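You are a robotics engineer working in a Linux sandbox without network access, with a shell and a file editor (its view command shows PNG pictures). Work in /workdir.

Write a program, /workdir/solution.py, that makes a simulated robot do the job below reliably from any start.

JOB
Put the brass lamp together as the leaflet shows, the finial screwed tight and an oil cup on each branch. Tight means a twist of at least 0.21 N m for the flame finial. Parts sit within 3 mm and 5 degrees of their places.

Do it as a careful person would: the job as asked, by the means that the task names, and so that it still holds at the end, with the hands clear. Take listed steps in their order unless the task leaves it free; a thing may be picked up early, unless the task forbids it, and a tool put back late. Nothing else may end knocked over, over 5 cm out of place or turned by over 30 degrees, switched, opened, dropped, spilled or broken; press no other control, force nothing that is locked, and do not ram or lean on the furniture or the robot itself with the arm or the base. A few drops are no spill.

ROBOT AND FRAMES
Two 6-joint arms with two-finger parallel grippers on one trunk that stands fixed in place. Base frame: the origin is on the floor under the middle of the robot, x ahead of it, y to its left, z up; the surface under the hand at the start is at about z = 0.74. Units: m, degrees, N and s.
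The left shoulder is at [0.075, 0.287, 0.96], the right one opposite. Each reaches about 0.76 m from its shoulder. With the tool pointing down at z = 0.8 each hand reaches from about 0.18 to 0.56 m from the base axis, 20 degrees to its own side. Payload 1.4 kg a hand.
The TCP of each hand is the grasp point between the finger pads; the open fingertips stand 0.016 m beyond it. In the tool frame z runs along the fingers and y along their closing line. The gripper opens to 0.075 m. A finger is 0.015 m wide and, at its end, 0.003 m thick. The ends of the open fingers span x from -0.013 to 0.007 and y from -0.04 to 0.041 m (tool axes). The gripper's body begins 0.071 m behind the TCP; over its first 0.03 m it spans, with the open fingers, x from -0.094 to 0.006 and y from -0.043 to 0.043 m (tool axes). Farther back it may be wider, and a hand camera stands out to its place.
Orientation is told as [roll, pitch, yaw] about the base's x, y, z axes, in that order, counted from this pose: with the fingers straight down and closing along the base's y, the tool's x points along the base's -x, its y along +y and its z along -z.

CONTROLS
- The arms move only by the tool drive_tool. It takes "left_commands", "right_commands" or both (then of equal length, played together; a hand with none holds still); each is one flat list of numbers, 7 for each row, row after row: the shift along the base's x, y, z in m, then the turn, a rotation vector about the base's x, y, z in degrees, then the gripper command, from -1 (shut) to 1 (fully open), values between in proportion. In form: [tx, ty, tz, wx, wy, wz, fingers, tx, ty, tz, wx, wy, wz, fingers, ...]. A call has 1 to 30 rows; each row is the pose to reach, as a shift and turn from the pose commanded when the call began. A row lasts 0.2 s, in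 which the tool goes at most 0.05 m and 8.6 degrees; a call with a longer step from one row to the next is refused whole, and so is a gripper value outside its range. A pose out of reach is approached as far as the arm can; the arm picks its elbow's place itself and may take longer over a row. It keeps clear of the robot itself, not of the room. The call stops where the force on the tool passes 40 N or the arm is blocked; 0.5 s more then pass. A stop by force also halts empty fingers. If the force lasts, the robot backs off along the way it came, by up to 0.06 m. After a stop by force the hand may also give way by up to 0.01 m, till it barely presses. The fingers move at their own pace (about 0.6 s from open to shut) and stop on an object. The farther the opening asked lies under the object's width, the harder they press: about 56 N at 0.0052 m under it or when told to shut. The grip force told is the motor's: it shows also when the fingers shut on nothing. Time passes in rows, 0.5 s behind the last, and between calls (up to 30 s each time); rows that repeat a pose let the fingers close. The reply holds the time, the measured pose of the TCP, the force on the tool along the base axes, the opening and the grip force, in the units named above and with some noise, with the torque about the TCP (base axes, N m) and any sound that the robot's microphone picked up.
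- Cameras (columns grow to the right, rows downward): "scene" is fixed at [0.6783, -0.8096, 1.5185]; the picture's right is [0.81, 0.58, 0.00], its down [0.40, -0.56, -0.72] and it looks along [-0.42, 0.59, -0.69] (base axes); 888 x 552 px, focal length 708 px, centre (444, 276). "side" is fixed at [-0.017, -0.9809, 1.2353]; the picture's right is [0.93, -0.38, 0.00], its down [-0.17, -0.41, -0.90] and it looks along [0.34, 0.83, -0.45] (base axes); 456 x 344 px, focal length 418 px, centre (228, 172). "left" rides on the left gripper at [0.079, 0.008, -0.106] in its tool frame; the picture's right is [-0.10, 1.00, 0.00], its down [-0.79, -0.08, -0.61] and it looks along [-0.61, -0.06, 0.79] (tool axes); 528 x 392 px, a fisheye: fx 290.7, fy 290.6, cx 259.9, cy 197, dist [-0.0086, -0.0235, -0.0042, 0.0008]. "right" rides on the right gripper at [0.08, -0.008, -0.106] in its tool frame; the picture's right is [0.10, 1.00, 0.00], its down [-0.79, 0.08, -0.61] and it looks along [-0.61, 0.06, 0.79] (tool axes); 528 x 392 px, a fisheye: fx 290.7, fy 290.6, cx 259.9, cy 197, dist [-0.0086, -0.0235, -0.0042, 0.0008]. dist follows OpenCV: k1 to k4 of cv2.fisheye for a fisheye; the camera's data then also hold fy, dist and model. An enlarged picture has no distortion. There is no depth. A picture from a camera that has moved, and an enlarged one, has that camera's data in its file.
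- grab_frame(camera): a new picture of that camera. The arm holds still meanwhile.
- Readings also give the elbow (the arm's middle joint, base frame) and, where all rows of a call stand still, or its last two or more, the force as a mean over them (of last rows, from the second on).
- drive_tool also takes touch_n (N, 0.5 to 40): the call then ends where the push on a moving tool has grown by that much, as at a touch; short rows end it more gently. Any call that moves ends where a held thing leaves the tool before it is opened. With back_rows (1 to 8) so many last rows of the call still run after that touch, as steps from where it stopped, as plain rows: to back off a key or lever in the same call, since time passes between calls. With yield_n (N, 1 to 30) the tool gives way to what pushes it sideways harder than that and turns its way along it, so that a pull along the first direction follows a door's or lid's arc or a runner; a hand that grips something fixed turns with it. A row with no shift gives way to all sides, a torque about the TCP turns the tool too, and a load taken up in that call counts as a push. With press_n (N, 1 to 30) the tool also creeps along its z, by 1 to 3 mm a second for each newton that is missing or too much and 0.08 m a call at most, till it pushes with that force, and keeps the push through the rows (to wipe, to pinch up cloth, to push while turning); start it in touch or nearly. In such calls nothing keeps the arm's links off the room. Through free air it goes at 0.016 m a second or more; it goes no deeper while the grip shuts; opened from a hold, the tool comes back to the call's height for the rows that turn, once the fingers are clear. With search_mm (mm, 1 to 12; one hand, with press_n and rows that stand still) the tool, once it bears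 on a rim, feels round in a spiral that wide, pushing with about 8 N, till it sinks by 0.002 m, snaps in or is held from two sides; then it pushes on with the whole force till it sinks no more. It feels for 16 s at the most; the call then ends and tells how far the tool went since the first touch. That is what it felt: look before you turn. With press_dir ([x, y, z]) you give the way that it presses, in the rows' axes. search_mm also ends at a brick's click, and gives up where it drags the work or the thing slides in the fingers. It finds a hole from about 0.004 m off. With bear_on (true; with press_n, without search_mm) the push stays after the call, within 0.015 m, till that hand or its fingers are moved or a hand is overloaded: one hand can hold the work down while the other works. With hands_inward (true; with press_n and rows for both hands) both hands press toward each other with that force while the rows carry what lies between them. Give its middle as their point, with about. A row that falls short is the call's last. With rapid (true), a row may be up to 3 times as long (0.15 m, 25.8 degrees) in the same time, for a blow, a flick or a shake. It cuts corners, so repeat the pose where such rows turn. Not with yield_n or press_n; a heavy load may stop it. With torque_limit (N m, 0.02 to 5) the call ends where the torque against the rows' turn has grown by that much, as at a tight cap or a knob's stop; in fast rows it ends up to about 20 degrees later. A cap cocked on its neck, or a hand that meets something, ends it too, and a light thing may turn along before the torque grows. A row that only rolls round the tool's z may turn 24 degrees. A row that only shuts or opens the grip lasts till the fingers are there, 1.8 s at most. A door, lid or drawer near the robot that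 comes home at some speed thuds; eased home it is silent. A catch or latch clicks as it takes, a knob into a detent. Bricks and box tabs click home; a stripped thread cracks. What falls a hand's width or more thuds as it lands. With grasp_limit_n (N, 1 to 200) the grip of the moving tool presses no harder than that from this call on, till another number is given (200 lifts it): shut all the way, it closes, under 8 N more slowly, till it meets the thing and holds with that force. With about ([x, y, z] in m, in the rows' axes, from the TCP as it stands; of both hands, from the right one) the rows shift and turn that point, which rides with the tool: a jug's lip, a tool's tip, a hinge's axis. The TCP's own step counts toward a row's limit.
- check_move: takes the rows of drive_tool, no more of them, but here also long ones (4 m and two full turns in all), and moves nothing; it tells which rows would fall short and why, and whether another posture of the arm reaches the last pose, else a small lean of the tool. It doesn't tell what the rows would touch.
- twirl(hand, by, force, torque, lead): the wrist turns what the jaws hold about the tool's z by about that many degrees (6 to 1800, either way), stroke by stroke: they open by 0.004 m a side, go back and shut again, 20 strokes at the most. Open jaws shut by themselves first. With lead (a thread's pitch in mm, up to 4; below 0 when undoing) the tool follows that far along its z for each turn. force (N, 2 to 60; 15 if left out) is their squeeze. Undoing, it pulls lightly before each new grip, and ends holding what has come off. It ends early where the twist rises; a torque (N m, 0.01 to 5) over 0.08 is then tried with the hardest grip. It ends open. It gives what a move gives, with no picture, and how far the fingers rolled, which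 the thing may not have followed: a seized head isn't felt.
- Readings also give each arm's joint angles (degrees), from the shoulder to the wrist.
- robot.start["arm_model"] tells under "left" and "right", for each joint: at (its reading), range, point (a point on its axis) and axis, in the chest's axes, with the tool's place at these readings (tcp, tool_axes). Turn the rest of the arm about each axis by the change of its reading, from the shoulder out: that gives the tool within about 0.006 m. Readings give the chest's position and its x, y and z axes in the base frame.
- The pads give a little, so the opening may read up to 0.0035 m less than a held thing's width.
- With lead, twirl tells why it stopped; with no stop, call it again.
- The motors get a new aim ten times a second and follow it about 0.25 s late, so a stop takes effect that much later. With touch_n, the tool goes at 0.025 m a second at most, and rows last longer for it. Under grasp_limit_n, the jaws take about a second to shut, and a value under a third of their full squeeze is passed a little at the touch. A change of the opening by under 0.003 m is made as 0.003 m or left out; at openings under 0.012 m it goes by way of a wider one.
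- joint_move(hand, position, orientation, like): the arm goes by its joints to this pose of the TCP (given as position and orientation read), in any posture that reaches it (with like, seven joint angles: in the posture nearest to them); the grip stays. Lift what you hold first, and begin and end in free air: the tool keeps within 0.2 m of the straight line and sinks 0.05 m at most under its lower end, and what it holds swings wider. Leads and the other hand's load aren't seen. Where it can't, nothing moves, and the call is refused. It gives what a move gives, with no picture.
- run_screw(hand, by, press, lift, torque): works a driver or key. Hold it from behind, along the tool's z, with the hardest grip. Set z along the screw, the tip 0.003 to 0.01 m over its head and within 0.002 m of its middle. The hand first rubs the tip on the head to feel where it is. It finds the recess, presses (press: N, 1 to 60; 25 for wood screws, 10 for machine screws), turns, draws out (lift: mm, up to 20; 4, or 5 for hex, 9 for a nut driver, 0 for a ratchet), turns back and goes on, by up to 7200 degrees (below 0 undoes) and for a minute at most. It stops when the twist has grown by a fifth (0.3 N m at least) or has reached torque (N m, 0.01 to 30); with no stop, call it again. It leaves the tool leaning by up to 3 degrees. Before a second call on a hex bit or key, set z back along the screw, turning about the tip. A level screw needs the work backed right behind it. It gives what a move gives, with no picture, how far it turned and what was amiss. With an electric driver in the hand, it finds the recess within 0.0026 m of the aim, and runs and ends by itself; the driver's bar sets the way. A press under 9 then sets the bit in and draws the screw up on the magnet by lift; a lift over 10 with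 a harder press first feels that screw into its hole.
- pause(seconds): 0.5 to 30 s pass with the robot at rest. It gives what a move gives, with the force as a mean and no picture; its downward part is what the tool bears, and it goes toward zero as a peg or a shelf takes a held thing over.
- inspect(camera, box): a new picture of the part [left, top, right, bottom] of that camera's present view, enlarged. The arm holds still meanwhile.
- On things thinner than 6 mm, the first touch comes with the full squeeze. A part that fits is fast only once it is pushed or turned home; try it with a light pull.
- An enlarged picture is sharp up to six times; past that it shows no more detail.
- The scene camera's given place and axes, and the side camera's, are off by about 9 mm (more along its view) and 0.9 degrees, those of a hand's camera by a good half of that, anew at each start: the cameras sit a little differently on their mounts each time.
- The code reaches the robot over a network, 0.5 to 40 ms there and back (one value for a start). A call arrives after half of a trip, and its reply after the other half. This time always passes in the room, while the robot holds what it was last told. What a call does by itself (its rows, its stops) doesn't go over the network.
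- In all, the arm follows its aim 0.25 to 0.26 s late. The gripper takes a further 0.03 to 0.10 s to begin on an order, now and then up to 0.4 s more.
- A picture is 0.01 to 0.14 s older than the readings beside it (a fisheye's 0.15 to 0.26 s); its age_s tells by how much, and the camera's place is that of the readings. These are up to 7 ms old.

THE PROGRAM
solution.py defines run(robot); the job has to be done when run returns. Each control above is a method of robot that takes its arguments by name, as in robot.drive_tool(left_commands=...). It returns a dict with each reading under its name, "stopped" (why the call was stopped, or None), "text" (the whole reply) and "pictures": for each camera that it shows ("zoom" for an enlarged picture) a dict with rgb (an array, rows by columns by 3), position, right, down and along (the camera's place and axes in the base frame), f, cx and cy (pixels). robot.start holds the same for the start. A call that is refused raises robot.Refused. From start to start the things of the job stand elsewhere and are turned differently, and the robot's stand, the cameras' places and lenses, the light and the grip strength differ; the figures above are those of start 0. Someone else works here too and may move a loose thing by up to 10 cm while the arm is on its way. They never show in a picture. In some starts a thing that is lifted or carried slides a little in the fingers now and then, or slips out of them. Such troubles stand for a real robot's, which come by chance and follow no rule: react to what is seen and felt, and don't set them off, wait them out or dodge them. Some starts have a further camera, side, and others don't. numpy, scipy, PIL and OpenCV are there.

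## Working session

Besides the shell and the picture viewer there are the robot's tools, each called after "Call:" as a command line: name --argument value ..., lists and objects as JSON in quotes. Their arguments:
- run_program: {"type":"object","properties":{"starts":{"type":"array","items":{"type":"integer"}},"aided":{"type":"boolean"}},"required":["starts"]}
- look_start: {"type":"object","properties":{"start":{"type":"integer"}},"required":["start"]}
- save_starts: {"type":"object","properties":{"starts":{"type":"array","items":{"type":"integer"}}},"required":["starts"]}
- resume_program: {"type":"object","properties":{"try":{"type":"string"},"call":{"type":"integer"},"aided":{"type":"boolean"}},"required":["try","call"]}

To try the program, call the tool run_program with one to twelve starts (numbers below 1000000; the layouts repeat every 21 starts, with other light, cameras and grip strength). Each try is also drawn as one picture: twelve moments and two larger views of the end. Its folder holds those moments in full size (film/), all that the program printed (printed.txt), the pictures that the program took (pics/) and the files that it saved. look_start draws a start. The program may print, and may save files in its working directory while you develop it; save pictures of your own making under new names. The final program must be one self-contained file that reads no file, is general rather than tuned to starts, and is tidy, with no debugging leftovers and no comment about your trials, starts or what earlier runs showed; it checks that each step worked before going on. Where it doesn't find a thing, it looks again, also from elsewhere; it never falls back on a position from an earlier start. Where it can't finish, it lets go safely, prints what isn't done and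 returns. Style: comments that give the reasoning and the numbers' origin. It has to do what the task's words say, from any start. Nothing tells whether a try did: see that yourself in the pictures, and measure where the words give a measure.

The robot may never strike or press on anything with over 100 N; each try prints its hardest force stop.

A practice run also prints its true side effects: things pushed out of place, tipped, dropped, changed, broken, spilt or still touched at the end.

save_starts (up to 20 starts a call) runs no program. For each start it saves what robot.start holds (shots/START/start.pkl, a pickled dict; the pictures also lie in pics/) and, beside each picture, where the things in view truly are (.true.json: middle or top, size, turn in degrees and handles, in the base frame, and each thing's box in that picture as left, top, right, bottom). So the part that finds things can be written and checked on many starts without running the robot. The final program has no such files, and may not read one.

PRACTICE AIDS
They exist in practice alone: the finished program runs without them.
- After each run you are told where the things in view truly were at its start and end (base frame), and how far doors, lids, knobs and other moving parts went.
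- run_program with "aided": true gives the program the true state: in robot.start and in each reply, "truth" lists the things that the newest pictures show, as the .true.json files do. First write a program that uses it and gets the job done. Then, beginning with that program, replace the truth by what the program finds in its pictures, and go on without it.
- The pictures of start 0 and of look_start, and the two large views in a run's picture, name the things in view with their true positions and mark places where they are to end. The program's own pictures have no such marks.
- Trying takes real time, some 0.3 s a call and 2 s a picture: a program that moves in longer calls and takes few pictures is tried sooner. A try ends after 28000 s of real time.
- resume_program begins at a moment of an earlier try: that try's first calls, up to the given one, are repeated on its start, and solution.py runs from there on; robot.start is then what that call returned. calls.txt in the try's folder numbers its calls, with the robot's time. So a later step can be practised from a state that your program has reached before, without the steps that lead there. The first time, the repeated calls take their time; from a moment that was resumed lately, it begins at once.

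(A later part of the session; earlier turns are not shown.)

```bash
cd /workdir; cat src/moves.py
```

```text
from plan import *


# --- Looking -------------------------------------------------------------------------------------------------

def park(bench, arm):
    if norm(difference(arm.T, arm.home)[:3]) > 0.03:
        travel(bench, arm, arm.home)


def glance(bench, camera, thing, need=0.6):
    """Measure a thing in an enlarged picture: true if it is there, false if not, None if it is out of sight."""
    reach = 3 * np.sqrt(np.trace(bench.belief.spread(thing.frame, bench.cameras[camera], thing.centre)[:3, :3]))
    return bench.measure(bench.snap(camera, thing.centre, thing.shape.radius + 0.008 + reach), thing, need=need)


def face(bench, arm, at, subjects, worker=None, poses=()):
    """Put the hand where its camera sees the subjects (things, with the shapes to look for) round a point.

    Beside a working arm it looks across that arm's own view, as things will be at the first of the poses
    which that arm is to take, and keeps clear of all of them."""
    azimuth, dip, distance = (a.ravel() for a in np.meshgrid(np.arange(-180, 180, 12), (5, 20, 35, 50, 65),
                                                             (0.22, 0.27, 0.33, 0.42)))
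    # The point is put 14 degrees off the fingers' direction: well above the fingertips in the picture.
    R, sight = tilted(azimuth, 76 - dip), tilted(azimuth, 90 - dip)[..., 2]
    T = pose(R, at - sight * distance[:, None] - R @ arm.camera.local[:3, 3])
    bound, space = strain(arm, T) + 5 * distance + np.abs(dip - 28) / 60, Space(bench, arm)
    if worker:
        centres, radii = worker.balls(worker.reach(np.array([worker.T, *poses]))[0])
        space.other = np.vstack(centres), np.tile(radii, len(centres))
        now, worker.T = worker.T, poses[0]
        bound += 2 * (unit(sight * [1, 1, 0]) @ unit((at - worker.camera.T[:3, 3]) * [1, 1, 0])) ** 2
    targets = [(shape, thing.T, None, bench.screen(arm.camera, thing, arms=[worker] * bool(worker))) for thing, shape in subjects]
    if worker:
        worker.T = now

    def surcharge(batch):
        cost = np.where(space.clearance(arm.reach(T[batch])[0], arm.width) > 0.022, 0, np.inf)
        for k in np.flatnonzero(cost == 0):
            for target in targets:
                trace = Trace(arm.lens, T[batch[k]] @ arm.camera.local, *target)
                cost[k] += 2.5 * (1 - trace.draw() * trace.share) ** 2
        return cost

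    for _ in range(3):
        place = cheapest(bound, surcharge)[1]
        if place is None:
            break
        log('face', arm.side, azimuth[place], dip[place], distance[place])  # DEV
        try:
            return travel(bench, arm, T[place])
        except Trouble:
            bound += 3 * (norm(T[:, :3, 3] - T[place][:3, 3]) < 0.08)


def whole(*things):
    return [(thing, thing.shape) for thing in things]


def compare(bench, subjects, cameras):
    """Measure things in the same pictures, where the errors of cameras and arms cancel.

    Gives, for each camera and thing, whether it was found (1), missed (-1) or out of sight (0)."""
    middles = np.array([apply(thing.T, shape.centre) for thing, shape in subjects])
    at = middles.mean(0)
    radius = max(norm(middle - at) + shape.radius for middle, (_, shape) in zip(middles, subjects))
    found = []
    for camera in cameras:
        view = bench.snap(camera, at, radius + 0.003)
        found.append([{True: 1, False: -1, None: 0}[bench.measure(view, *subject)] for subject in subjects])
    return np.array(found)


# --- Taking a part and putting it down -----------------------------------------------------------------------

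SLIDING = doubt(0.0005, 1)      # how far a part commonly creeps in the fingers on its way


def close_on(arm, thing, G, pad):
    """Shut the fingers on a thing, which they centre between them."""
    arm.grip(0.0, 200)
    off = apply(inv(arm.T), apply(thing.T @ G, pad))[1]
    thing.frame.put(shifted(thing.T, -off * arm.T[:3, 1]), doubt(0, 0), arm)
    arm.held, arm.pad, arm.span = thing, pad, max(arm.width, 0.001)
    arm.slipped(doubt([0.0015, 0.0008, 0.0015], [2.5, 4, 2.5], arm.T[:3, :3]))


def take(bench, arm, thing, k):
    """Take the thing off the table with its grip number k, and measure how it sits in the fingers."""
    grips = Grips.of(thing.kind)
    G, width, pad = grips.T[k], grips.width[k], grips.pad[k]
    thing.failures.append((arm, G))
    on_lamp = thing.centre[2] > TABLE + 0.04
    thing.origin = thing.origin if on_lamp else thing.T
    park(bench, bench.other(arm))
    arm.grip(grips.opening[k])
    travel(bench, arm, standoff(thing.T @ G, 0.05))
    for by, within in ((0.012, 0.003), (0.0, 0.001)):
        thing.frame.loosen(resting(0.0005, 0 if thing.kind in ROUND else 0.5))
        if not glance(bench, arm.side, thing):
            thing.lost = True
            raise Trouble(f'the {thing.kind} is not where it was')
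        arm.settle(standoff(thing.T @ G, by), within, 3)
    log('before close', difference(arm.T, thing.T @ G) * 1000)  # DEV
    if norm(difference(arm.T, thing.T @ G)[:3]) > 0.005:
        raise Trouble(f'the fingers do not get round the {thing.kind}')
    DEV.width = width  # DEV
    close_on(arm, thing, G, pad)
    log('closed', arm.width * 1000, width * 1000)  # DEV
    if not 0.45 * width - 0.002 < arm.width < width + 0.006:
        thing.frame.put(thing.T, resting(0.004, 5))
        thing.lost = True
        let_go(bench, arm)
        raise Trouble(f'the fingers missed the {thing.kind}')
    # Straight up at first: a part that has stuck on the lamp has to come off its peg.
    raised = shifted(arm.T, (0.022 if on_lamp else 0.012) * UP)
    arm.follow([raised, standoff(raised, 0.04)], 0.01)
    if not glance(bench, arm.side, thing):
        raise Trouble(f'the {thing.kind} is not in the fingers as it should be')
    log('in hand', arm.width * 1000, difference(thing.frame.local, inv(G)) * [1e3, 1e3, 1e3, 57, 57, 57])  # DEV


def let_go(bench, arm, spare=SPARES[0]):
    """Open the fingers as far as there is room, and draw them away."""
    space = Space(bench, arm)
    widths = opened(arm.width, np.linspace(spare, 0.003, 4))
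    gap = space.clearance(np.tile(arm.q, (4, 1)), widths, floor=0.005)
    arm.held = None
    arm.relax()
    arm.grip(widths[np.argmax(np.minimum(gap, 0.002))])
    withdraw(bench, arm)


def put_down(bench, arm, poses, extra=0.0):
    """Set the held thing down in the best of the poses; if it is held too badly for those, where it came from."""
    thing = arm.held
    spots = Spots(np.vstack([poses, thing.origin[None]]), np.append(extra + np.zeros(len(poses)), np.max(extra) + 3), drop=0.007)
    spot = spots.poses[best_seat(bench, arm, spots)]
    log('put down', thing.kind, spot[:3, 3] * 100, heading(spot[:3, 0]), spot[2, :3])  # DEV
    park(bench, bench.other(arm))
    travel(bench, arm, standoff(spot @ inv(thing.frame.local), 0.045))
    arm.slipped(SLIDING)
    glance(bench, arm.side, thing)
    arm.follow([shifted(spot, 0.012 * UP) @ inv(thing.frame.local)])
    # The table is felt: the arm's height is known to a few millimetres only.
    for height in (0.004, -0.001, -0.006, -0.01):
        arm.follow([shifted(spot, height * UP) @ inv(thing.frame.local)], 0.003, free=False)
        log('   down', height * 1000, difference(thing.T, spot) * 1000, arm.force)  # DEV
        if thing.T[2, 3] - spot[2, 3] > height + 0.0045:
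            break
    thing.frame.put(shifted(spot, (thing.T - spot)[:3, 3] * [1, 1, 0]), resting(0.003, 0 if thing.kind in ROUND else 4) + TEETER * (thing.kind in LYING))
    let_go(bench, arm)
    thing.lost = not glance(bench, arm.side, thing)


def relief(thing, spread):
    """A function that gives the height of a part's top at places, or the most within so many cells of them."""
    skin, cell = thing.skin(), 0.0025
    corner = skin[:, :2].min(0) - 5 * cell
    i, j = np.rint((skin[:, :2] - corner) / cell).astype(int).T
    heights = np.zeros((j.max() + 6, i.max() + 6))
    np.maximum.at(heights, (j, i), skin[:, 2])
    heights = cv2.dilate(heights, np.ones((2 * spread + 1,) * 2))
    return lambda places: sample(heights, (places[..., :2] - corner) / cell)


def rake_strokes(bench, thing, out, length):
    """The cost, the arm and the first pose of each arm's best stroke that draws a part against a direction."""
    grid = np.arange(-0.06, 0.06, 0.004)
    tips = np.array([(x, y, 0) for x in grid for y in grid]) + [*thing.centre[:2], TABLE + 0.004]
    tips = tips[cKDTree(thing.skin()[:, :2]).query(tips[:, :2])[0] < 0.035]
    wide, narrow, finger = relief(thing, 1), relief(thing, 0), FINGER_BALLS[FINGER_BALLS[:, 2] > -0.02]

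    def rise(top, T):
        """How far the finger has to rise to lie on the part."""
        centres = apply(T, finger[:, :3] * [1, 0, 1])
        return np.maximum(top(centres) - centres[..., 2] + 2 * finger[:, 3], 0).max(-1)

    for arm in bench.arms:
        azimuth = heading(thing.centre - SHOULDER[arm.side])
        if angle(out, turn(UP, azimuth)[:, 0]) > 80:        # a finger that is pushed tip first digs into the table
            continue
        R = np.array([tilted(azimuth + aside, tilt) @ turn(UP, roll)
                      for aside in (-15, 0, 15) for tilt in (35, 42, 48, 53, 57) for roll in (-90, -70, 70, 90)])
        T, space = pose(R, tips[:, None] - R @ [0, 0, 0.016]).reshape(-1, 4, 4), Space(bench, arm, [thing], other=False)
        T = T[np.isfinite(strain(arm, T))]
        # Best is a finger that comes down beside the part, has much of it to climb, and draws through its middle.
        start = rise(wide, T)
        hook = np.min([np.max([rise(narrow, shifted(T, side * np.cross(UP, out) - s * out)) for s in (0.008, 0.015, 0.022)], 0)
                       for side in (-0.003, 0.003)], 0) - start
        bound = (start / 0.005 + 4 * np.exp(-hook / 0.004) + np.abs((apply(T, [0, 0, 0.016]) - thing.centre) @ np.cross(UP, out)) / 0.025
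                 + sum(strain(arm, shifted(T, by)) for by in (0, 0.035 * UP, -length * out)) / 3 + thing.failed(arm, inv(thing.T) @ T))

        def surcharge(batch):
            way = 0.04 * UP, 0 * UP, -length / 2 * out, -length * out, 0.04 * UP - length * out
            q = arm.reach(np.array([shifted(T[batch], by) for by in way]))[0]
            return crowding(space.clearance(q, 0.0, floor=0.008).min(0), 0.003)

        cost, place = cheapest(bound, surcharge, 5, 400)
        if place:
            log('      stroke', arm.side, cost, start[place] * 1000, hook[place] * 1000, out)  # DEV
            yield cost, arm, T[place]


def best_rake(bench, thing):
    """A stroke down a free lane, toward a place at which the part would be better to take; or None."""
    skin, others = thing.skin()[::10, :2], np.vstack([other.skin() for other in bench.things if other is not thing])
    others = cKDTree(others[others[:, 2] < TABLE + 0.03, :2])
    lengths, lanes, best = np.arange(0, 0.165, 0.01), [], (np.inf,)
    for out in circle(1, 0, 24):
        shifts = -np.outer(lengths, out)
        room = others.query(skin + shifts[:, None, :2])[0].min(1)
        far = np.min([norm((thing.centre + shifts - shoulder)[:, :2]) for shoulder in SHOULDER.values()], 0)
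        free = np.flatnonzero((np.minimum.accumulate(room) > min(0.012, room[0] - 0.002)) & (far < far[0] - 0.015))
        ends = [(Way(bench, thing, Spots(there[None]), there, 6, 200).cost / 3 + 8 * lengths[k] + 10 * max(far[k] - 0.6, 0), lengths[k])
                for k in free[::-5] for there in [shifted(thing.T, shifts[k])]]
        lanes += [(*min(ends), out)] if ends else []
    for worth, length, out in sorted(lanes, key=lambda lane: lane[0]):
        if worth + 0.8 < best[0]:
            for cost, arm, T in rake_strokes(bench, thing, out, min(length, 0.06) + 0.02):
                best = min(best, (worth + cost, arm, T, out, min(length, 0.06) + 0.02), key=lambda stroke: stroke[0])
    return best[1:]


def rake(bench, thing, arm, T, out, length):
    """Draw a part nearer that no grip can reach. With the camera turned to the side the hand can lie lower,
    and the tip of the shut fingers then gets 0.06 m farther than a pinch does."""
    log('RAKE', thing.kind, arm.side, T[:3, 3] * 100, T[2, :3], out, length * 1000)  # DEV
    hold = inv(thing.T) @ T
    thing.failures.append((arm, hold))
    park(bench, bench.other(arm))
    arm.grip(0.0)
    travel(bench, arm, shifted(T, 0.05 * UP - 0.02 * unit((T[:3, 3] - SHOULDER[arm.side]) * [1, 1, 0])))
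    thing.lost = True
    if glance(bench, arm.side, thing):
        T = shifted(T, (thing.T @ hold - T)[:3, 3] * [1, 1, 0])
        arm.follow([shifted(T, 0.035 * UP)])
        arm.follow([shifted(T, -0.003 * UP)], 0.005, free=False)
        log('   raking', difference(arm.T, T) * 1000, arm.force)  # DEV
        arm.follow([shifted(T, -0.003 * UP - length * out)], 0.005, free=False)
        log('   raked', difference(arm.T, T) * 1000, arm.force)  # DEV
        arm.follow([shifted(arm.T, 0.04 * UP)], 0.008, free=False)
        thing.frame.put(shifted(thing.T, (0.02 - length) * out), resting(0.015, 30))


# --- Fitting a part ------------------------------------------------------------------------------------------

class Fitting:
    """A held part on its way down to its seat."""

    def __init__(self, bench, arm, seats):
        j = best_seat(bench, arm, seats)
        self.bench, self.arm, self.thing, self.seats = bench, arm, arm.held, seats
        self.holder, self.place, self.depth = seats.holders[j], seats.places[j], seats.depth
        self.kind, self.aside = self.thing.kind, np.zeros(3)
        self.threads = self.kind in STACK[:-1]      # whether it goes down the rod
        self.below = self.holder if self.kind in PEGS else bench.fitted(STACK[STACK.index(self.kind) - 1])[0]
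        self.subjects = [*whole(self.thing), (self.holder, self.holder.shape if self.kind in PEGS else SHAPE['tip'])]
        if self.kind == 'finial':   # little of the rod shows over the bead
            self.subjects.insert(0, *whole(self.below))
        self.cameras = [arm.side, bench.other(arm).side]

    def hand(self, height):
        """The tool's pose with the part so high above its seat."""
        return shifted(self.holder.T @ shifted(self.place, height * UP) @ inv(self.thing.frame.local), self.aside)

    def off(self):
        return difference(self.thing.T, self.holder.T @ self.place)

    def look(self):
        """Measure the part against its seat. If no camera finds both, the hands may not be where they seem."""
        bench, mine = self.bench, np.array([thing is self.thing for thing, _ in self.subjects])
        for again in (False, True):
            found = compare(bench, self.subjects, self.cameras)
            if min(found[:, mine].min(), found[:, ~mine].max(1).min()) < 1:
                found = np.vstack([found, compare(bench, self.subjects, ['scene'])])
            part, seat = found[:, mine].max(1), found[:, ~mine].max(1)
            if np.minimum(part, seat).max() == 1 or again and found.min() == 0 and part.any() and seat.any():
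                break
            if again:
                raise Trouble(f'the {self.kind} and its seat are not both to be seen')
            log('NO PAIR', found.ravel())  # DEV
            for arm in bench.arms:
                arm.mistrust(0.2)
        log('off', self.off() * [1e3, 1e3, 1e3, 57, 57, 57], 'sd', np.sqrt(np.diag(self.bench.belief.spread(self.thing.frame, self.holder.frame, self.thing.T[:3, 3]))) * [1e4, 1e4, 1e4, 570, 570, 570])  # DEV

    def approach(self):
        bench, arm, low = self.bench, self.arm, self.hand(self.depth * (self.kind == 'finial'))
        travel(bench, arm, self.hand(self.depth + 0.02))
        mouth = apply(self.holder.T @ self.place, [0, 0, self.depth * (self.kind != 'branch')])
        face(bench, bench.other(arm), mouth, self.subjects + whole(self.below) * self.threads, arm,
             [self.hand(self.depth + 0.003), swung(low, arm.pad, self.seats.swing(low, arm.pad))])
        self.take_bearings(SLIDING)

    def take_bearings(self, sliding):
        """The rod looks much the same at any height, so the cameras first find the part that is on it."""
        self.arm.slipped(sliding)
        if self.threads:
            compare(self.bench, whole(self.below), self.cameras)
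        self.look()

    def line_up(self):
        """Hold the part 3 mm over the mouth, till fresh pictures show it there. Each move of the arm
        scatters by about 0.6 mm, so it is no use asking for much less."""
        self.aside = np.zeros(3)
        for _ in range(4):
            self.arm.settle(self.hand(self.depth + 0.003), 0.001)
            self.arm.slipped(SLIDING / 9)
            self.look()
            if norm(self.off()[:2]) < 0.0012 and self.off()[2] < self.depth + 0.005:
                break

    def sink(self, height, stir=0.0):
        """Aim the part at a height above its seat, rubbing it round a circle of radius stir on the way."""
        round_trip = shifted(self.hand(height), circle(stir, 0, 10)[[*range(10), 0]]) if stir else []
        self.arm.follow([*round_trip, self.hand(height)], 0.01 if stir else 0.002, free=False)
        log('   sink', height * 1000, stir * 1000, self.off() * [1e3, 1e3, 1e3, 57, 57, 57], self.arm.force)  # DEV

    def work_down(self, height, stirs=(0.002, 0.0035, 0.0035)):
        """Take the part down to that height, feeling for the way where it catches; false if it stays caught.

        It is never aimed more than 7 mm under where it is, so the soft arm presses with 3 or 4 N at most."""
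        left = list(stirs)
        while self.off()[2] > height + 0.0015:
            before = self.off()[2]
            aim = max(before - 0.007, height - 0.003)
            self.sink(aim)
            while self.off()[2] > max(before - 0.003, height + 0.0015):
                if not left:
                    return False
                self.sink(aim, left.pop(0))
        return True

    def enter(self):
        """Get the part well on its way: on the rod, past the step where the thread ends, 14 mm down. The
        finial drops 3.5 mm before it meets the thread, and there it stands by itself."""
        way_in = {'branch': 0.008, 'cup': 0.006, 'finial': 0.003}.get(self.kind, 0.02)
        for _ in range(4):
            self.line_up()
            if self.work_down(max(self.depth - way_in, 0.001)):
                if self.kind != 'finial':
                    return
                self.arm.slipped(SLIDING)
                self.look()
                if self.off()[2] < self.depth - 0.0015 and norm(self.off()[:2]) < 0.002:
                    return
            self.sink(max(self.depth, self.off()[2]) + 0.006)
            for arm in self.bench.arms:
                arm.mistrust(0.05)
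            self.take_bearings(9 * SLIDING)
        raise Trouble(f'the {self.kind} does not go on')

    def lower(self):
        """Let a part down the rod as far as the hand can go. Before the rod's tip meets the palm, the hand
        swings down round its pinch, in a grip so light that the part stays upright."""
        arm, space = self.arm, Space(self.bench, self.arm)
        swing, done = self.seats.swing(self.hand(0), arm.pad), 0.0

        def go(height, degrees):
            T = swung(self.hand(height), arm.pad, degrees)
            q, room = arm.reach(T)
            if room < 1 or space.clearance(q, arm.width) < 0.001:
                return False
            arm.follow([T], 0.008, free=False)
            error = difference(arm.T, T)
            log('   lowered', height * 1000, degrees, error * 1000, arm.force)  # DEV
            self.aside += 0.6 * error[:3] * [1, 1, 0]   # where the rod pushes the hand, it gives way
            return error[2] < 0.007 and norm(error[3:]) < 0.05

        for height in np.linspace(self.off()[2], -0.001, int(self.off()[2] / 0.018) + 2)[1:]:
            if swing > 3 and not done and self.seats.swing(self.hand(height - 0.005), arm.pad) > 0 and self.kind != 'ring':
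                arm.grip(0.0, 14)
                done = swing
            if not go(height, done):
                break

    def press(self):
        """Push a branch or a cup home."""
        self.work_down(0.001)
        for beyond in (0.006, 0.014):
            self.sink(-beyond, 0.0015)
            if self.off()[2] < 0.0005:
                break

    def release(self):
        """Let go, and see whether the part sits on its seat. If it hangs near it, it is to be taken anew."""
        bench, thing, height = self.bench, self.thing, (self.depth - 0.0035) * (self.kind == 'finial')
        rest, cov = self.seats.rest(self.holder, shifted(self.place, height * UP))
        thing.frame.put(rest, cov, self.holder.frame)
        thing.place, thing.lost = self.place, True
        let_go(bench, self.arm)
        for more in (doubt(0, 0), doubt([0.002, 0.002, 0.005], 8)):
            thing.frame.put(rest, cov + more, self.holder.frame)
            thing.lost = False
            if witnessed(bench, thing, self.below):
                thing.fitted = seated(thing)
                break
            thing.lost = True
        if not thing.fitted:
            thing.frame.put(thing.T, doubt(0.002, 2))
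            raise Trouble(f'the {self.kind} is not on its seat')

    def run(self):
        try:
            self.approach()
            self.enter()
        except Trouble:
            if self.arm.holds():
                if self.off()[2] < self.depth + 0.006 and norm(self.off()[:2]) < 0.02:
                    self.arm.follow([shifted(self.arm.T, (self.depth + 0.008 - self.off()[2]) * UP)], 0.005, free=False)
                raise
            log('SLIPPED before entering', self.off() * 1000)  # DEV
            if norm(self.off()[:2]) > 0.01:
                raise
        # From here on, a part that leaves the fingers is guided to its seat.
        with suppress(Trouble):
            if self.arm.holds() and self.kind != 'finial':
                self.press() if self.kind in PEGS else self.lower()
        self.release()


def witnessed(bench, thing, below):
    """Whether the cameras see a part on the lamp where it is thought to be; in doubt, a hand looks closely."""
    found = compare(bench, whole(below, thing), bench.cameras)[:, 1]
    if found.sum() < 2:
        face(bench, min(bench.arms, key=lambda arm: norm(SHOULDER[arm.side] - thing.centre)), thing.centre, whole(thing))
        found = np.r_[found, compare(bench, whole(below, thing), SIDES)[:, 1]]
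    log('seated', thing.kind, found, (thing.frame.local[:3, 3] - thing.place[:3, 3]) * 1000, angle(thing.frame.local[:3, 2], UP))  # DEV
    return found.sum() > 0


def seated(thing):
    """Whether a part is within the 3 mm and 5 degrees of the task. The finial has its thread still to go.

    Sideways a part that is down has no play to speak of, so some error of sight is allowed for there."""
    off = (thing.frame.local[:3, 3] - thing.place[:3, 3]) * [0.6, 0.6, 0.25 if thing.kind == 'finial' else 1]
    return norm(off) < 0.0027 and angle(thing.frame.local[:3, 2], UP) < 5.5
```

```bash
cd /workdir; cat src/job.py; cat src/main.py
```

```text
from turns import *
from finding import *


# --- The job -------------------------------------------------------------------------------------------------

YAWS = turn(UP, np.arange(0, 360, 15.0))
SOCKETS = pose(turn(UP, np.arange(0, 360, 90.0))) @ pose(p=[0.0185, 0, 0.018])
PIN = [0.06, 0, 0.0217]     # where a cup sits on its branch
TRIES = 12      # at one step, counting those that only make it possible


def seats_for(bench, kind):
    """The free places on the lamp for a part of this kind."""
    taken = bench.fitted(kind)
    if kind == 'branch':
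        places = [T for T in SOCKETS if all(norm(T[:2, 3] - other.frame.local[:2, 3]) > 0.01 for other in taken)]
        return Seats(kind, bench.fitted('ring') * len(places), places)
    if kind == 'cup':
        free = [branch for branch in bench.fitted('branch') if all(cup.frame.parent is not branch.frame for cup in taken)]
        return Seats(kind, [branch for branch in free for _ in YAWS], np.tile(pose(YAWS, PIN), (len(free), 1, 1)))
    return Seats(kind, bench.fitted('foot') * len(YAWS), pose(YAWS, [0, 0, LEVELS[kind]]))


def lamp_to_be(bench, kind):
    """Points of the lamp as it will stand when a part of this kind is due, its branches turned any way."""
    clouds = [np.zeros((0, 3))]
    for earlier in dict.fromkeys(ORDER[:ORDER.index(kind) + (kind in PEGS)]):
        places = pose(p=[0, 0, LEVELS.get(earlier, LEVELS['ring'])])
        if earlier in PEGS:
            places = places @ pose(YAWS) @ SOCKETS[0] @ pose(p=np.multiply(PIN, earlier == 'cup'))
        clouds.append(apply(bench.fitted('foot')[0].T @ places, SHAPE[earlier].skin()[::8]).reshape(-1, 3))
    return np.vstack(clouds)


@contextmanager
def supposing(bench, points=np.zeros((0, 3)), ring=0.0):
    """Plan as if these points were in the way, too, and the ring were turned by so many degrees."""
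    frame = bench.fitted('ring')[0].frame if ring else bench.fitted('foot')[0].frame
    before = bench.clutter, frame.local
    bench.clutter, frame.local = np.vstack([bench.clutter, points]), frame.local @ pose(turn(UP, ring))
    try:
        yield
    finally:
        bench.clutter, frame.local = before


def free_spots(bench, thing, count=10):
    """So many free places on the table near the arms, each with the thing turned and laid in all ways."""
    foot = bench.fitted('foot')[0].T[:3, 3]
    others = np.vstack([bench.clutter] + [t.skin() for t in bench.things if t is not thing])
    room = cKDTree(others[:, :2]).query(PLACES[:, :2])[0] - thing.shape.radius
    margin = -(PLACES[:, :2] @ bench.ground[:, :2].T + bench.ground[:, 2]).max(1) - thing.shape.radius / 2
    far = norm((PLACES[:, None] - np.array(list(SHOULDER.values())))[..., :2])
    cost = (np.exp(-room / 0.02) * 3 + 50 * (room < 0.012) + np.exp(-margin / 0.01) + np.exp((0.15 - norm(PLACES - foot)) / 0.02)
            + np.exp((far.min(1) - 0.52) / 0.04) + np.exp((0.27 - far.min(1)) / 0.03))
    chosen = []
    for k in range(count):
        handy = (far.max(1) - 0.58, far[:, 0] - 0.5, far[:, 1] - 0.5)[k % 3]     # for both arms, or for one
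        chosen.append(PLACES[np.argmin(cost + np.minimum(np.exp(handy / 0.03), 4))])
        cost = cost + 9 * (norm(PLACES - chosen[-1]) < 0.06)
    yaws = turn(UP, np.arange(0, 360, 30.0))
    poses = [laid(thing.kind, rest, yaws, place) for place in chosen for rest in RESTS[thing.kind][:PUT_WAYS.get(thing.kind, 1)]]
    return np.vstack(poses)


def shift_part(bench, thing, seats, direct=np.inf):
    """Move a part on the table to where it is better to take for the seats; false if nothing is gained."""
    spots = free_spots(bench, thing, 4 if seats and direct < np.inf else 10)
    onward = np.zeros(len(spots))
    if seats:
        alike = 12 if thing.kind in ROUND else 1
        onward = np.repeat([Way(bench, thing, seats, T, FAIR + 2, 120).cost for T in spots[::alike]], alike)
    way = Way(bench, thing, Spots(spots, 2 * onward, drop=0.002))
    log('RELAY', thing.kind, direct, onward.min(), way.cost, way.arm and (way.arm.side, onward[way.seat]))  # DEV
    if not way.arm or onward[way.seat] > direct - 0.8:
        return False
    take(bench, way.arm, thing, way.grip)
    put_down(bench, way.arm, spots, 2 * onward)
    thing.failures.pop()
    return True


def neighbours(bench, thing):
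    """The loose parts that may be in the hand's way at this one, the nearest first."""
    def apart(other):
        return norm(other.centre - thing.centre) - other.shape.radius

    return sorted((t for t in bench.things if t.kind in ORDER and not t.fitted and t is not thing and apart(t) < 0.13), key=apart)


def effort(bench, thing, ignore=()):
    return Way(bench, thing, Spots(thing.T[None], ignore=ignore)).cost


def ease(bench, thing):
    """Make a part easier to take: clear a neighbour away if that is what it needs, else rake it nearer."""
    others = neighbours(bench, thing)
    crowded = effort(bench, thing, others) < min(effort(bench, thing) - 0.5, FAIR + 1)
    stroke = () if crowded else best_rake(bench, thing)
    if stroke:
        return rake(bench, thing, *stroke)
    if not any(shift_part(bench, other, None) for other in sorted(others, key=lambda t: round(min(effort(bench, thing, [t]), 9)))):
        raise Trouble(f'the {thing.kind} is out of reach')


def fetch(bench, thing):
    """Bring a part nearer if it would be hard to take once the lamp has grown."""
    for _ in range(8):
        try:
            find_all(bench)
            with supposing(bench, lamp_to_be(bench, thing.kind)):
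                cost = effort(bench, thing, neighbours(bench, thing))
            log('fetch', thing.kind, cost)  # DEV
            if cost < FAIR + 1:
                return
            DEV.save(bench)  # DEV
            if not shift_part(bench, thing, None):
                ease(bench, thing)
        except Trouble as trouble:
            log('TROUBLE', trouble)  # DEV
            recover(bench)


def ring_turns(bench):
    """Turns of the ring to think of, the smallest first. It is led by a branch, so it needs one."""
    return sorted(range(-160, 181, 20), key=abs) if 0 < len(bench.fitted('branch')) < 4 else [0]


def advance(bench, kind):
    """Take one step toward fitting a part of this kind: fit it, or make that possible."""
    seats, best = seats_for(bench, kind), (np.inf, None, None, 0)
    for degrees in ring_turns(bench):
        toll = 0.5 * bool(degrees) + abs(degrees) / 250
        with supposing(bench, ring=degrees):
            for thing in bench.loose(kind):
                way = Way(bench, thing, seats, limit=best[0] - toll)
                best = (way.cost + toll, thing, way, degrees) if way.arm else best
        if best[0] < toll + 1.6:
            break
    cost, thing, way, degrees = best
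    log('PLAN', kind, cost, way and (way.arm.side, way.grip, way.seat), degrees)  # DEV
    if way is None or way.cost > FAIR:
        anywhere = seats
        if len(ring_turns(bench)) > 1:
            anywhere = Seats(kind, bench.fitted('ring') * 12, pose(YAWS[::2]) @ SOCKETS[0], ignore=bench.fitted(kind))
        for other in sorted(bench.loose(kind), key=lambda t: t is not thing):
            if shift_part(bench, other, anywhere, way.cost if way else np.inf):
                return
    if way is None:
        return ease(bench, min(bench.loose(kind), key=lambda t: effort(bench, t, neighbours(bench, t))))
    if degrees:
        return turn_ring(bench, degrees)
    take(bench, way.arm, thing, way.grip)
    try:
        fitting = Fitting(bench, way.arm, seats)
    except Trouble:     # it sits in the fingers otherwise than planned
        return put_down(bench, way.arm, free_spots(bench, thing))
    fitting.run()


def aim_branches(bench):
    """Turn the ring so that all four pins are in reach, as it will not turn once the finial is tight."""
    grips, costs = Grips.of('cup'), []
    plain = np.flatnonzero((grips.cost < 0.3) & (grips.T[:, 2, 2] < -0.65) & (grips.T[:, 2, 0] < 0.3))
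    turns = range(-45, 45, 10)
    for degrees in (0, *turns):
        with supposing(bench, lamp_top(bench), degrees):
            spaces, worst = [Space(bench, arm, other=False) for arm in bench.arms], 0
            for branch in bench.fitted('branch'):
                seats, cost = Seats('cup', [branch] * 6, pose(YAWS[:6], PIN)), 9
                T, pads = seats.poses @ grips.T[plain, None], grips.pad[plain]
                for space in spaces:
                    cost = cheapest(seats.bound(space.arm, T, pads[:, None]),
                                    lambda i, j: seats.surcharge(space, T[i, j], pads[i], 0.047), cost)[0]
                worst = max(worst, cost)
        costs.append(worst + 0.4 * bool(degrees))
        if costs[0] < 0.8:
            break
    log('AIM', np.array(costs))  # DEV
    bench.aimed = True
    turn_ring(bench, (0, *turns)[np.argmin(costs)])


def lamp_top(bench):
    foot = bench.fitted('foot')[0].T
    return np.vstack([apply(foot @ pose(p=[0, 0, LEVELS[kind]]), SHAPE[kind].skin()) for kind in ('bowl', 'bead', 'finial')])


def recover(bench):
    """After a mishap: put down what is held, note what has slipped, and get the hands into the open."""
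    for arm in sorted(bench.arms, key=lambda arm: arm.held is None):
        for attempt in range(3):
            with suppress(Trouble):
                arm.relax()
                if arm.holds():
                    arm.follow([shifted(arm.T, 0.01 * UP)], free=False)
                    put_down(bench, arm, free_spots(bench, arm.held))
                elif arm.held:
                    arm.held.frame.put(arm.held.T, doubt(0.01, 10))
                    arm.held.lost, arm.held = True, None
                if attempt or Space(bench, arm).clearance(arm.q, arm.width) < 0.01:
                    let_go(bench, arm, 0.004)
                park(bench, arm)
                break


def follow_lamp(bench):
    """After a mishap, make sure of where the lamp stands: it is loose, and may have been pushed or turned."""
    foot, = bench.fitted('foot')
    marks = [foot, *bench.fitted('bowl'), *bench.fitted('dish')]
    for arm in bench.arms:
        arm.mistrust(0.05)
    foot.frame.loosen(resting(0.004, 0))
    for camera in ('scene', *SIDES):
        if camera in SIDES:
            face(bench, bench.arms[SIDES.index(camera)], foot.centre, whole(foot))
        found = [glance(bench, camera, thing) for thing in marks]
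        if False in found and True not in found:
            foot.frame.loosen(resting(0.03, 0))
            log('LAMP MOVED')  # DEV
            found = [glance(bench, camera, thing) for thing in marks]
        if True in found:
            break
    for ring in bench.fitted('ring'):
        ring.frame.loosen(resting(0, 5))
        compare(bench, whole(ring, *bench.fitted('branch')), [camera])


def check_lamp(bench):
    """Look the finished lamp over, with the hands clear. A cup that has come off is put on again."""
    for arm in bench.arms:
        park(bench, arm)
    for cup in bench.fitted('cup'):
        branch, = (thing for thing in bench.things if thing.frame is cup.frame.parent)
        for thing in (cup, branch):
            thing.frame.loosen(doubt(0.0007, 1.5))
        cup.lost = not witnessed(bench, cup, branch)
        if cup.lost or not seated(cup):
            cup.fitted = False
            cup.frame.put(cup.T, doubt(0.002, 2))
            raise Trouble('a cup is not on its seat')
    for arm in bench.arms:
        park(bench, arm)
    bench.checked = True


def steps_left(bench):
    """What is still to do, in the leaflet's order: the name of each step, and how to get on with it."""
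    steps = []
    for n, kind in enumerate(ORDER):
        if kind == 'bowl' and not bench.aimed:
            steps.append(('turning the branches into reach', aim_branches))
        if len(bench.fitted(kind)) <= ORDER[:n].count(kind):
            steps.append((f'fitting a {kind}', partial(advance, kind=kind)))
        if kind == 'finial' and not bench.tight:
            steps.append(('tightening the finial', lambda bench: Spanner(bench).run()))
    return steps + [('looking the lamp over', check_lamp)] * (not bench.checked)


def assemble(bench):
    """Work through the steps, putting things right after each mishap, as long as there is headway."""
    for thing in bench.things:
        if bench.fitted('dish'): break  # DEV
        if thing.kind in ORDER:
            fetch(bench, thing)
    tries = Counter()
    while steps_left(bench):
        left = len(steps_left(bench))
        tries[left] += 1
        if tries[left] > TRIES:
            return
        try:
            DEV.save(bench)  # DEV
            if tries[left] > 1:
                follow_lamp(bench)
            review(bench, Chart(bench, bench.snap('scene')))
            find_all(bench)
            steps_left(bench)[0][1](bench)
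        except Trouble as trouble:
            log('TROUBLE', trouble)  # DEV
            recover(bench)
from job import *


def run(robot):
    bench = Bench(robot)
    DEV.bench = bench  # DEV
    try:
        get_ready(bench)
        assemble(bench)
    except Trouble as trouble:
        print(f'Cannot go on: {trouble}.')
    left = [name for name, _ in steps_left(bench)]
    if left:
        recover(bench)
    print('Not done: ' + ', '.join(left) + '.' if left else 'The lamp is together and its finial is tight.')
```

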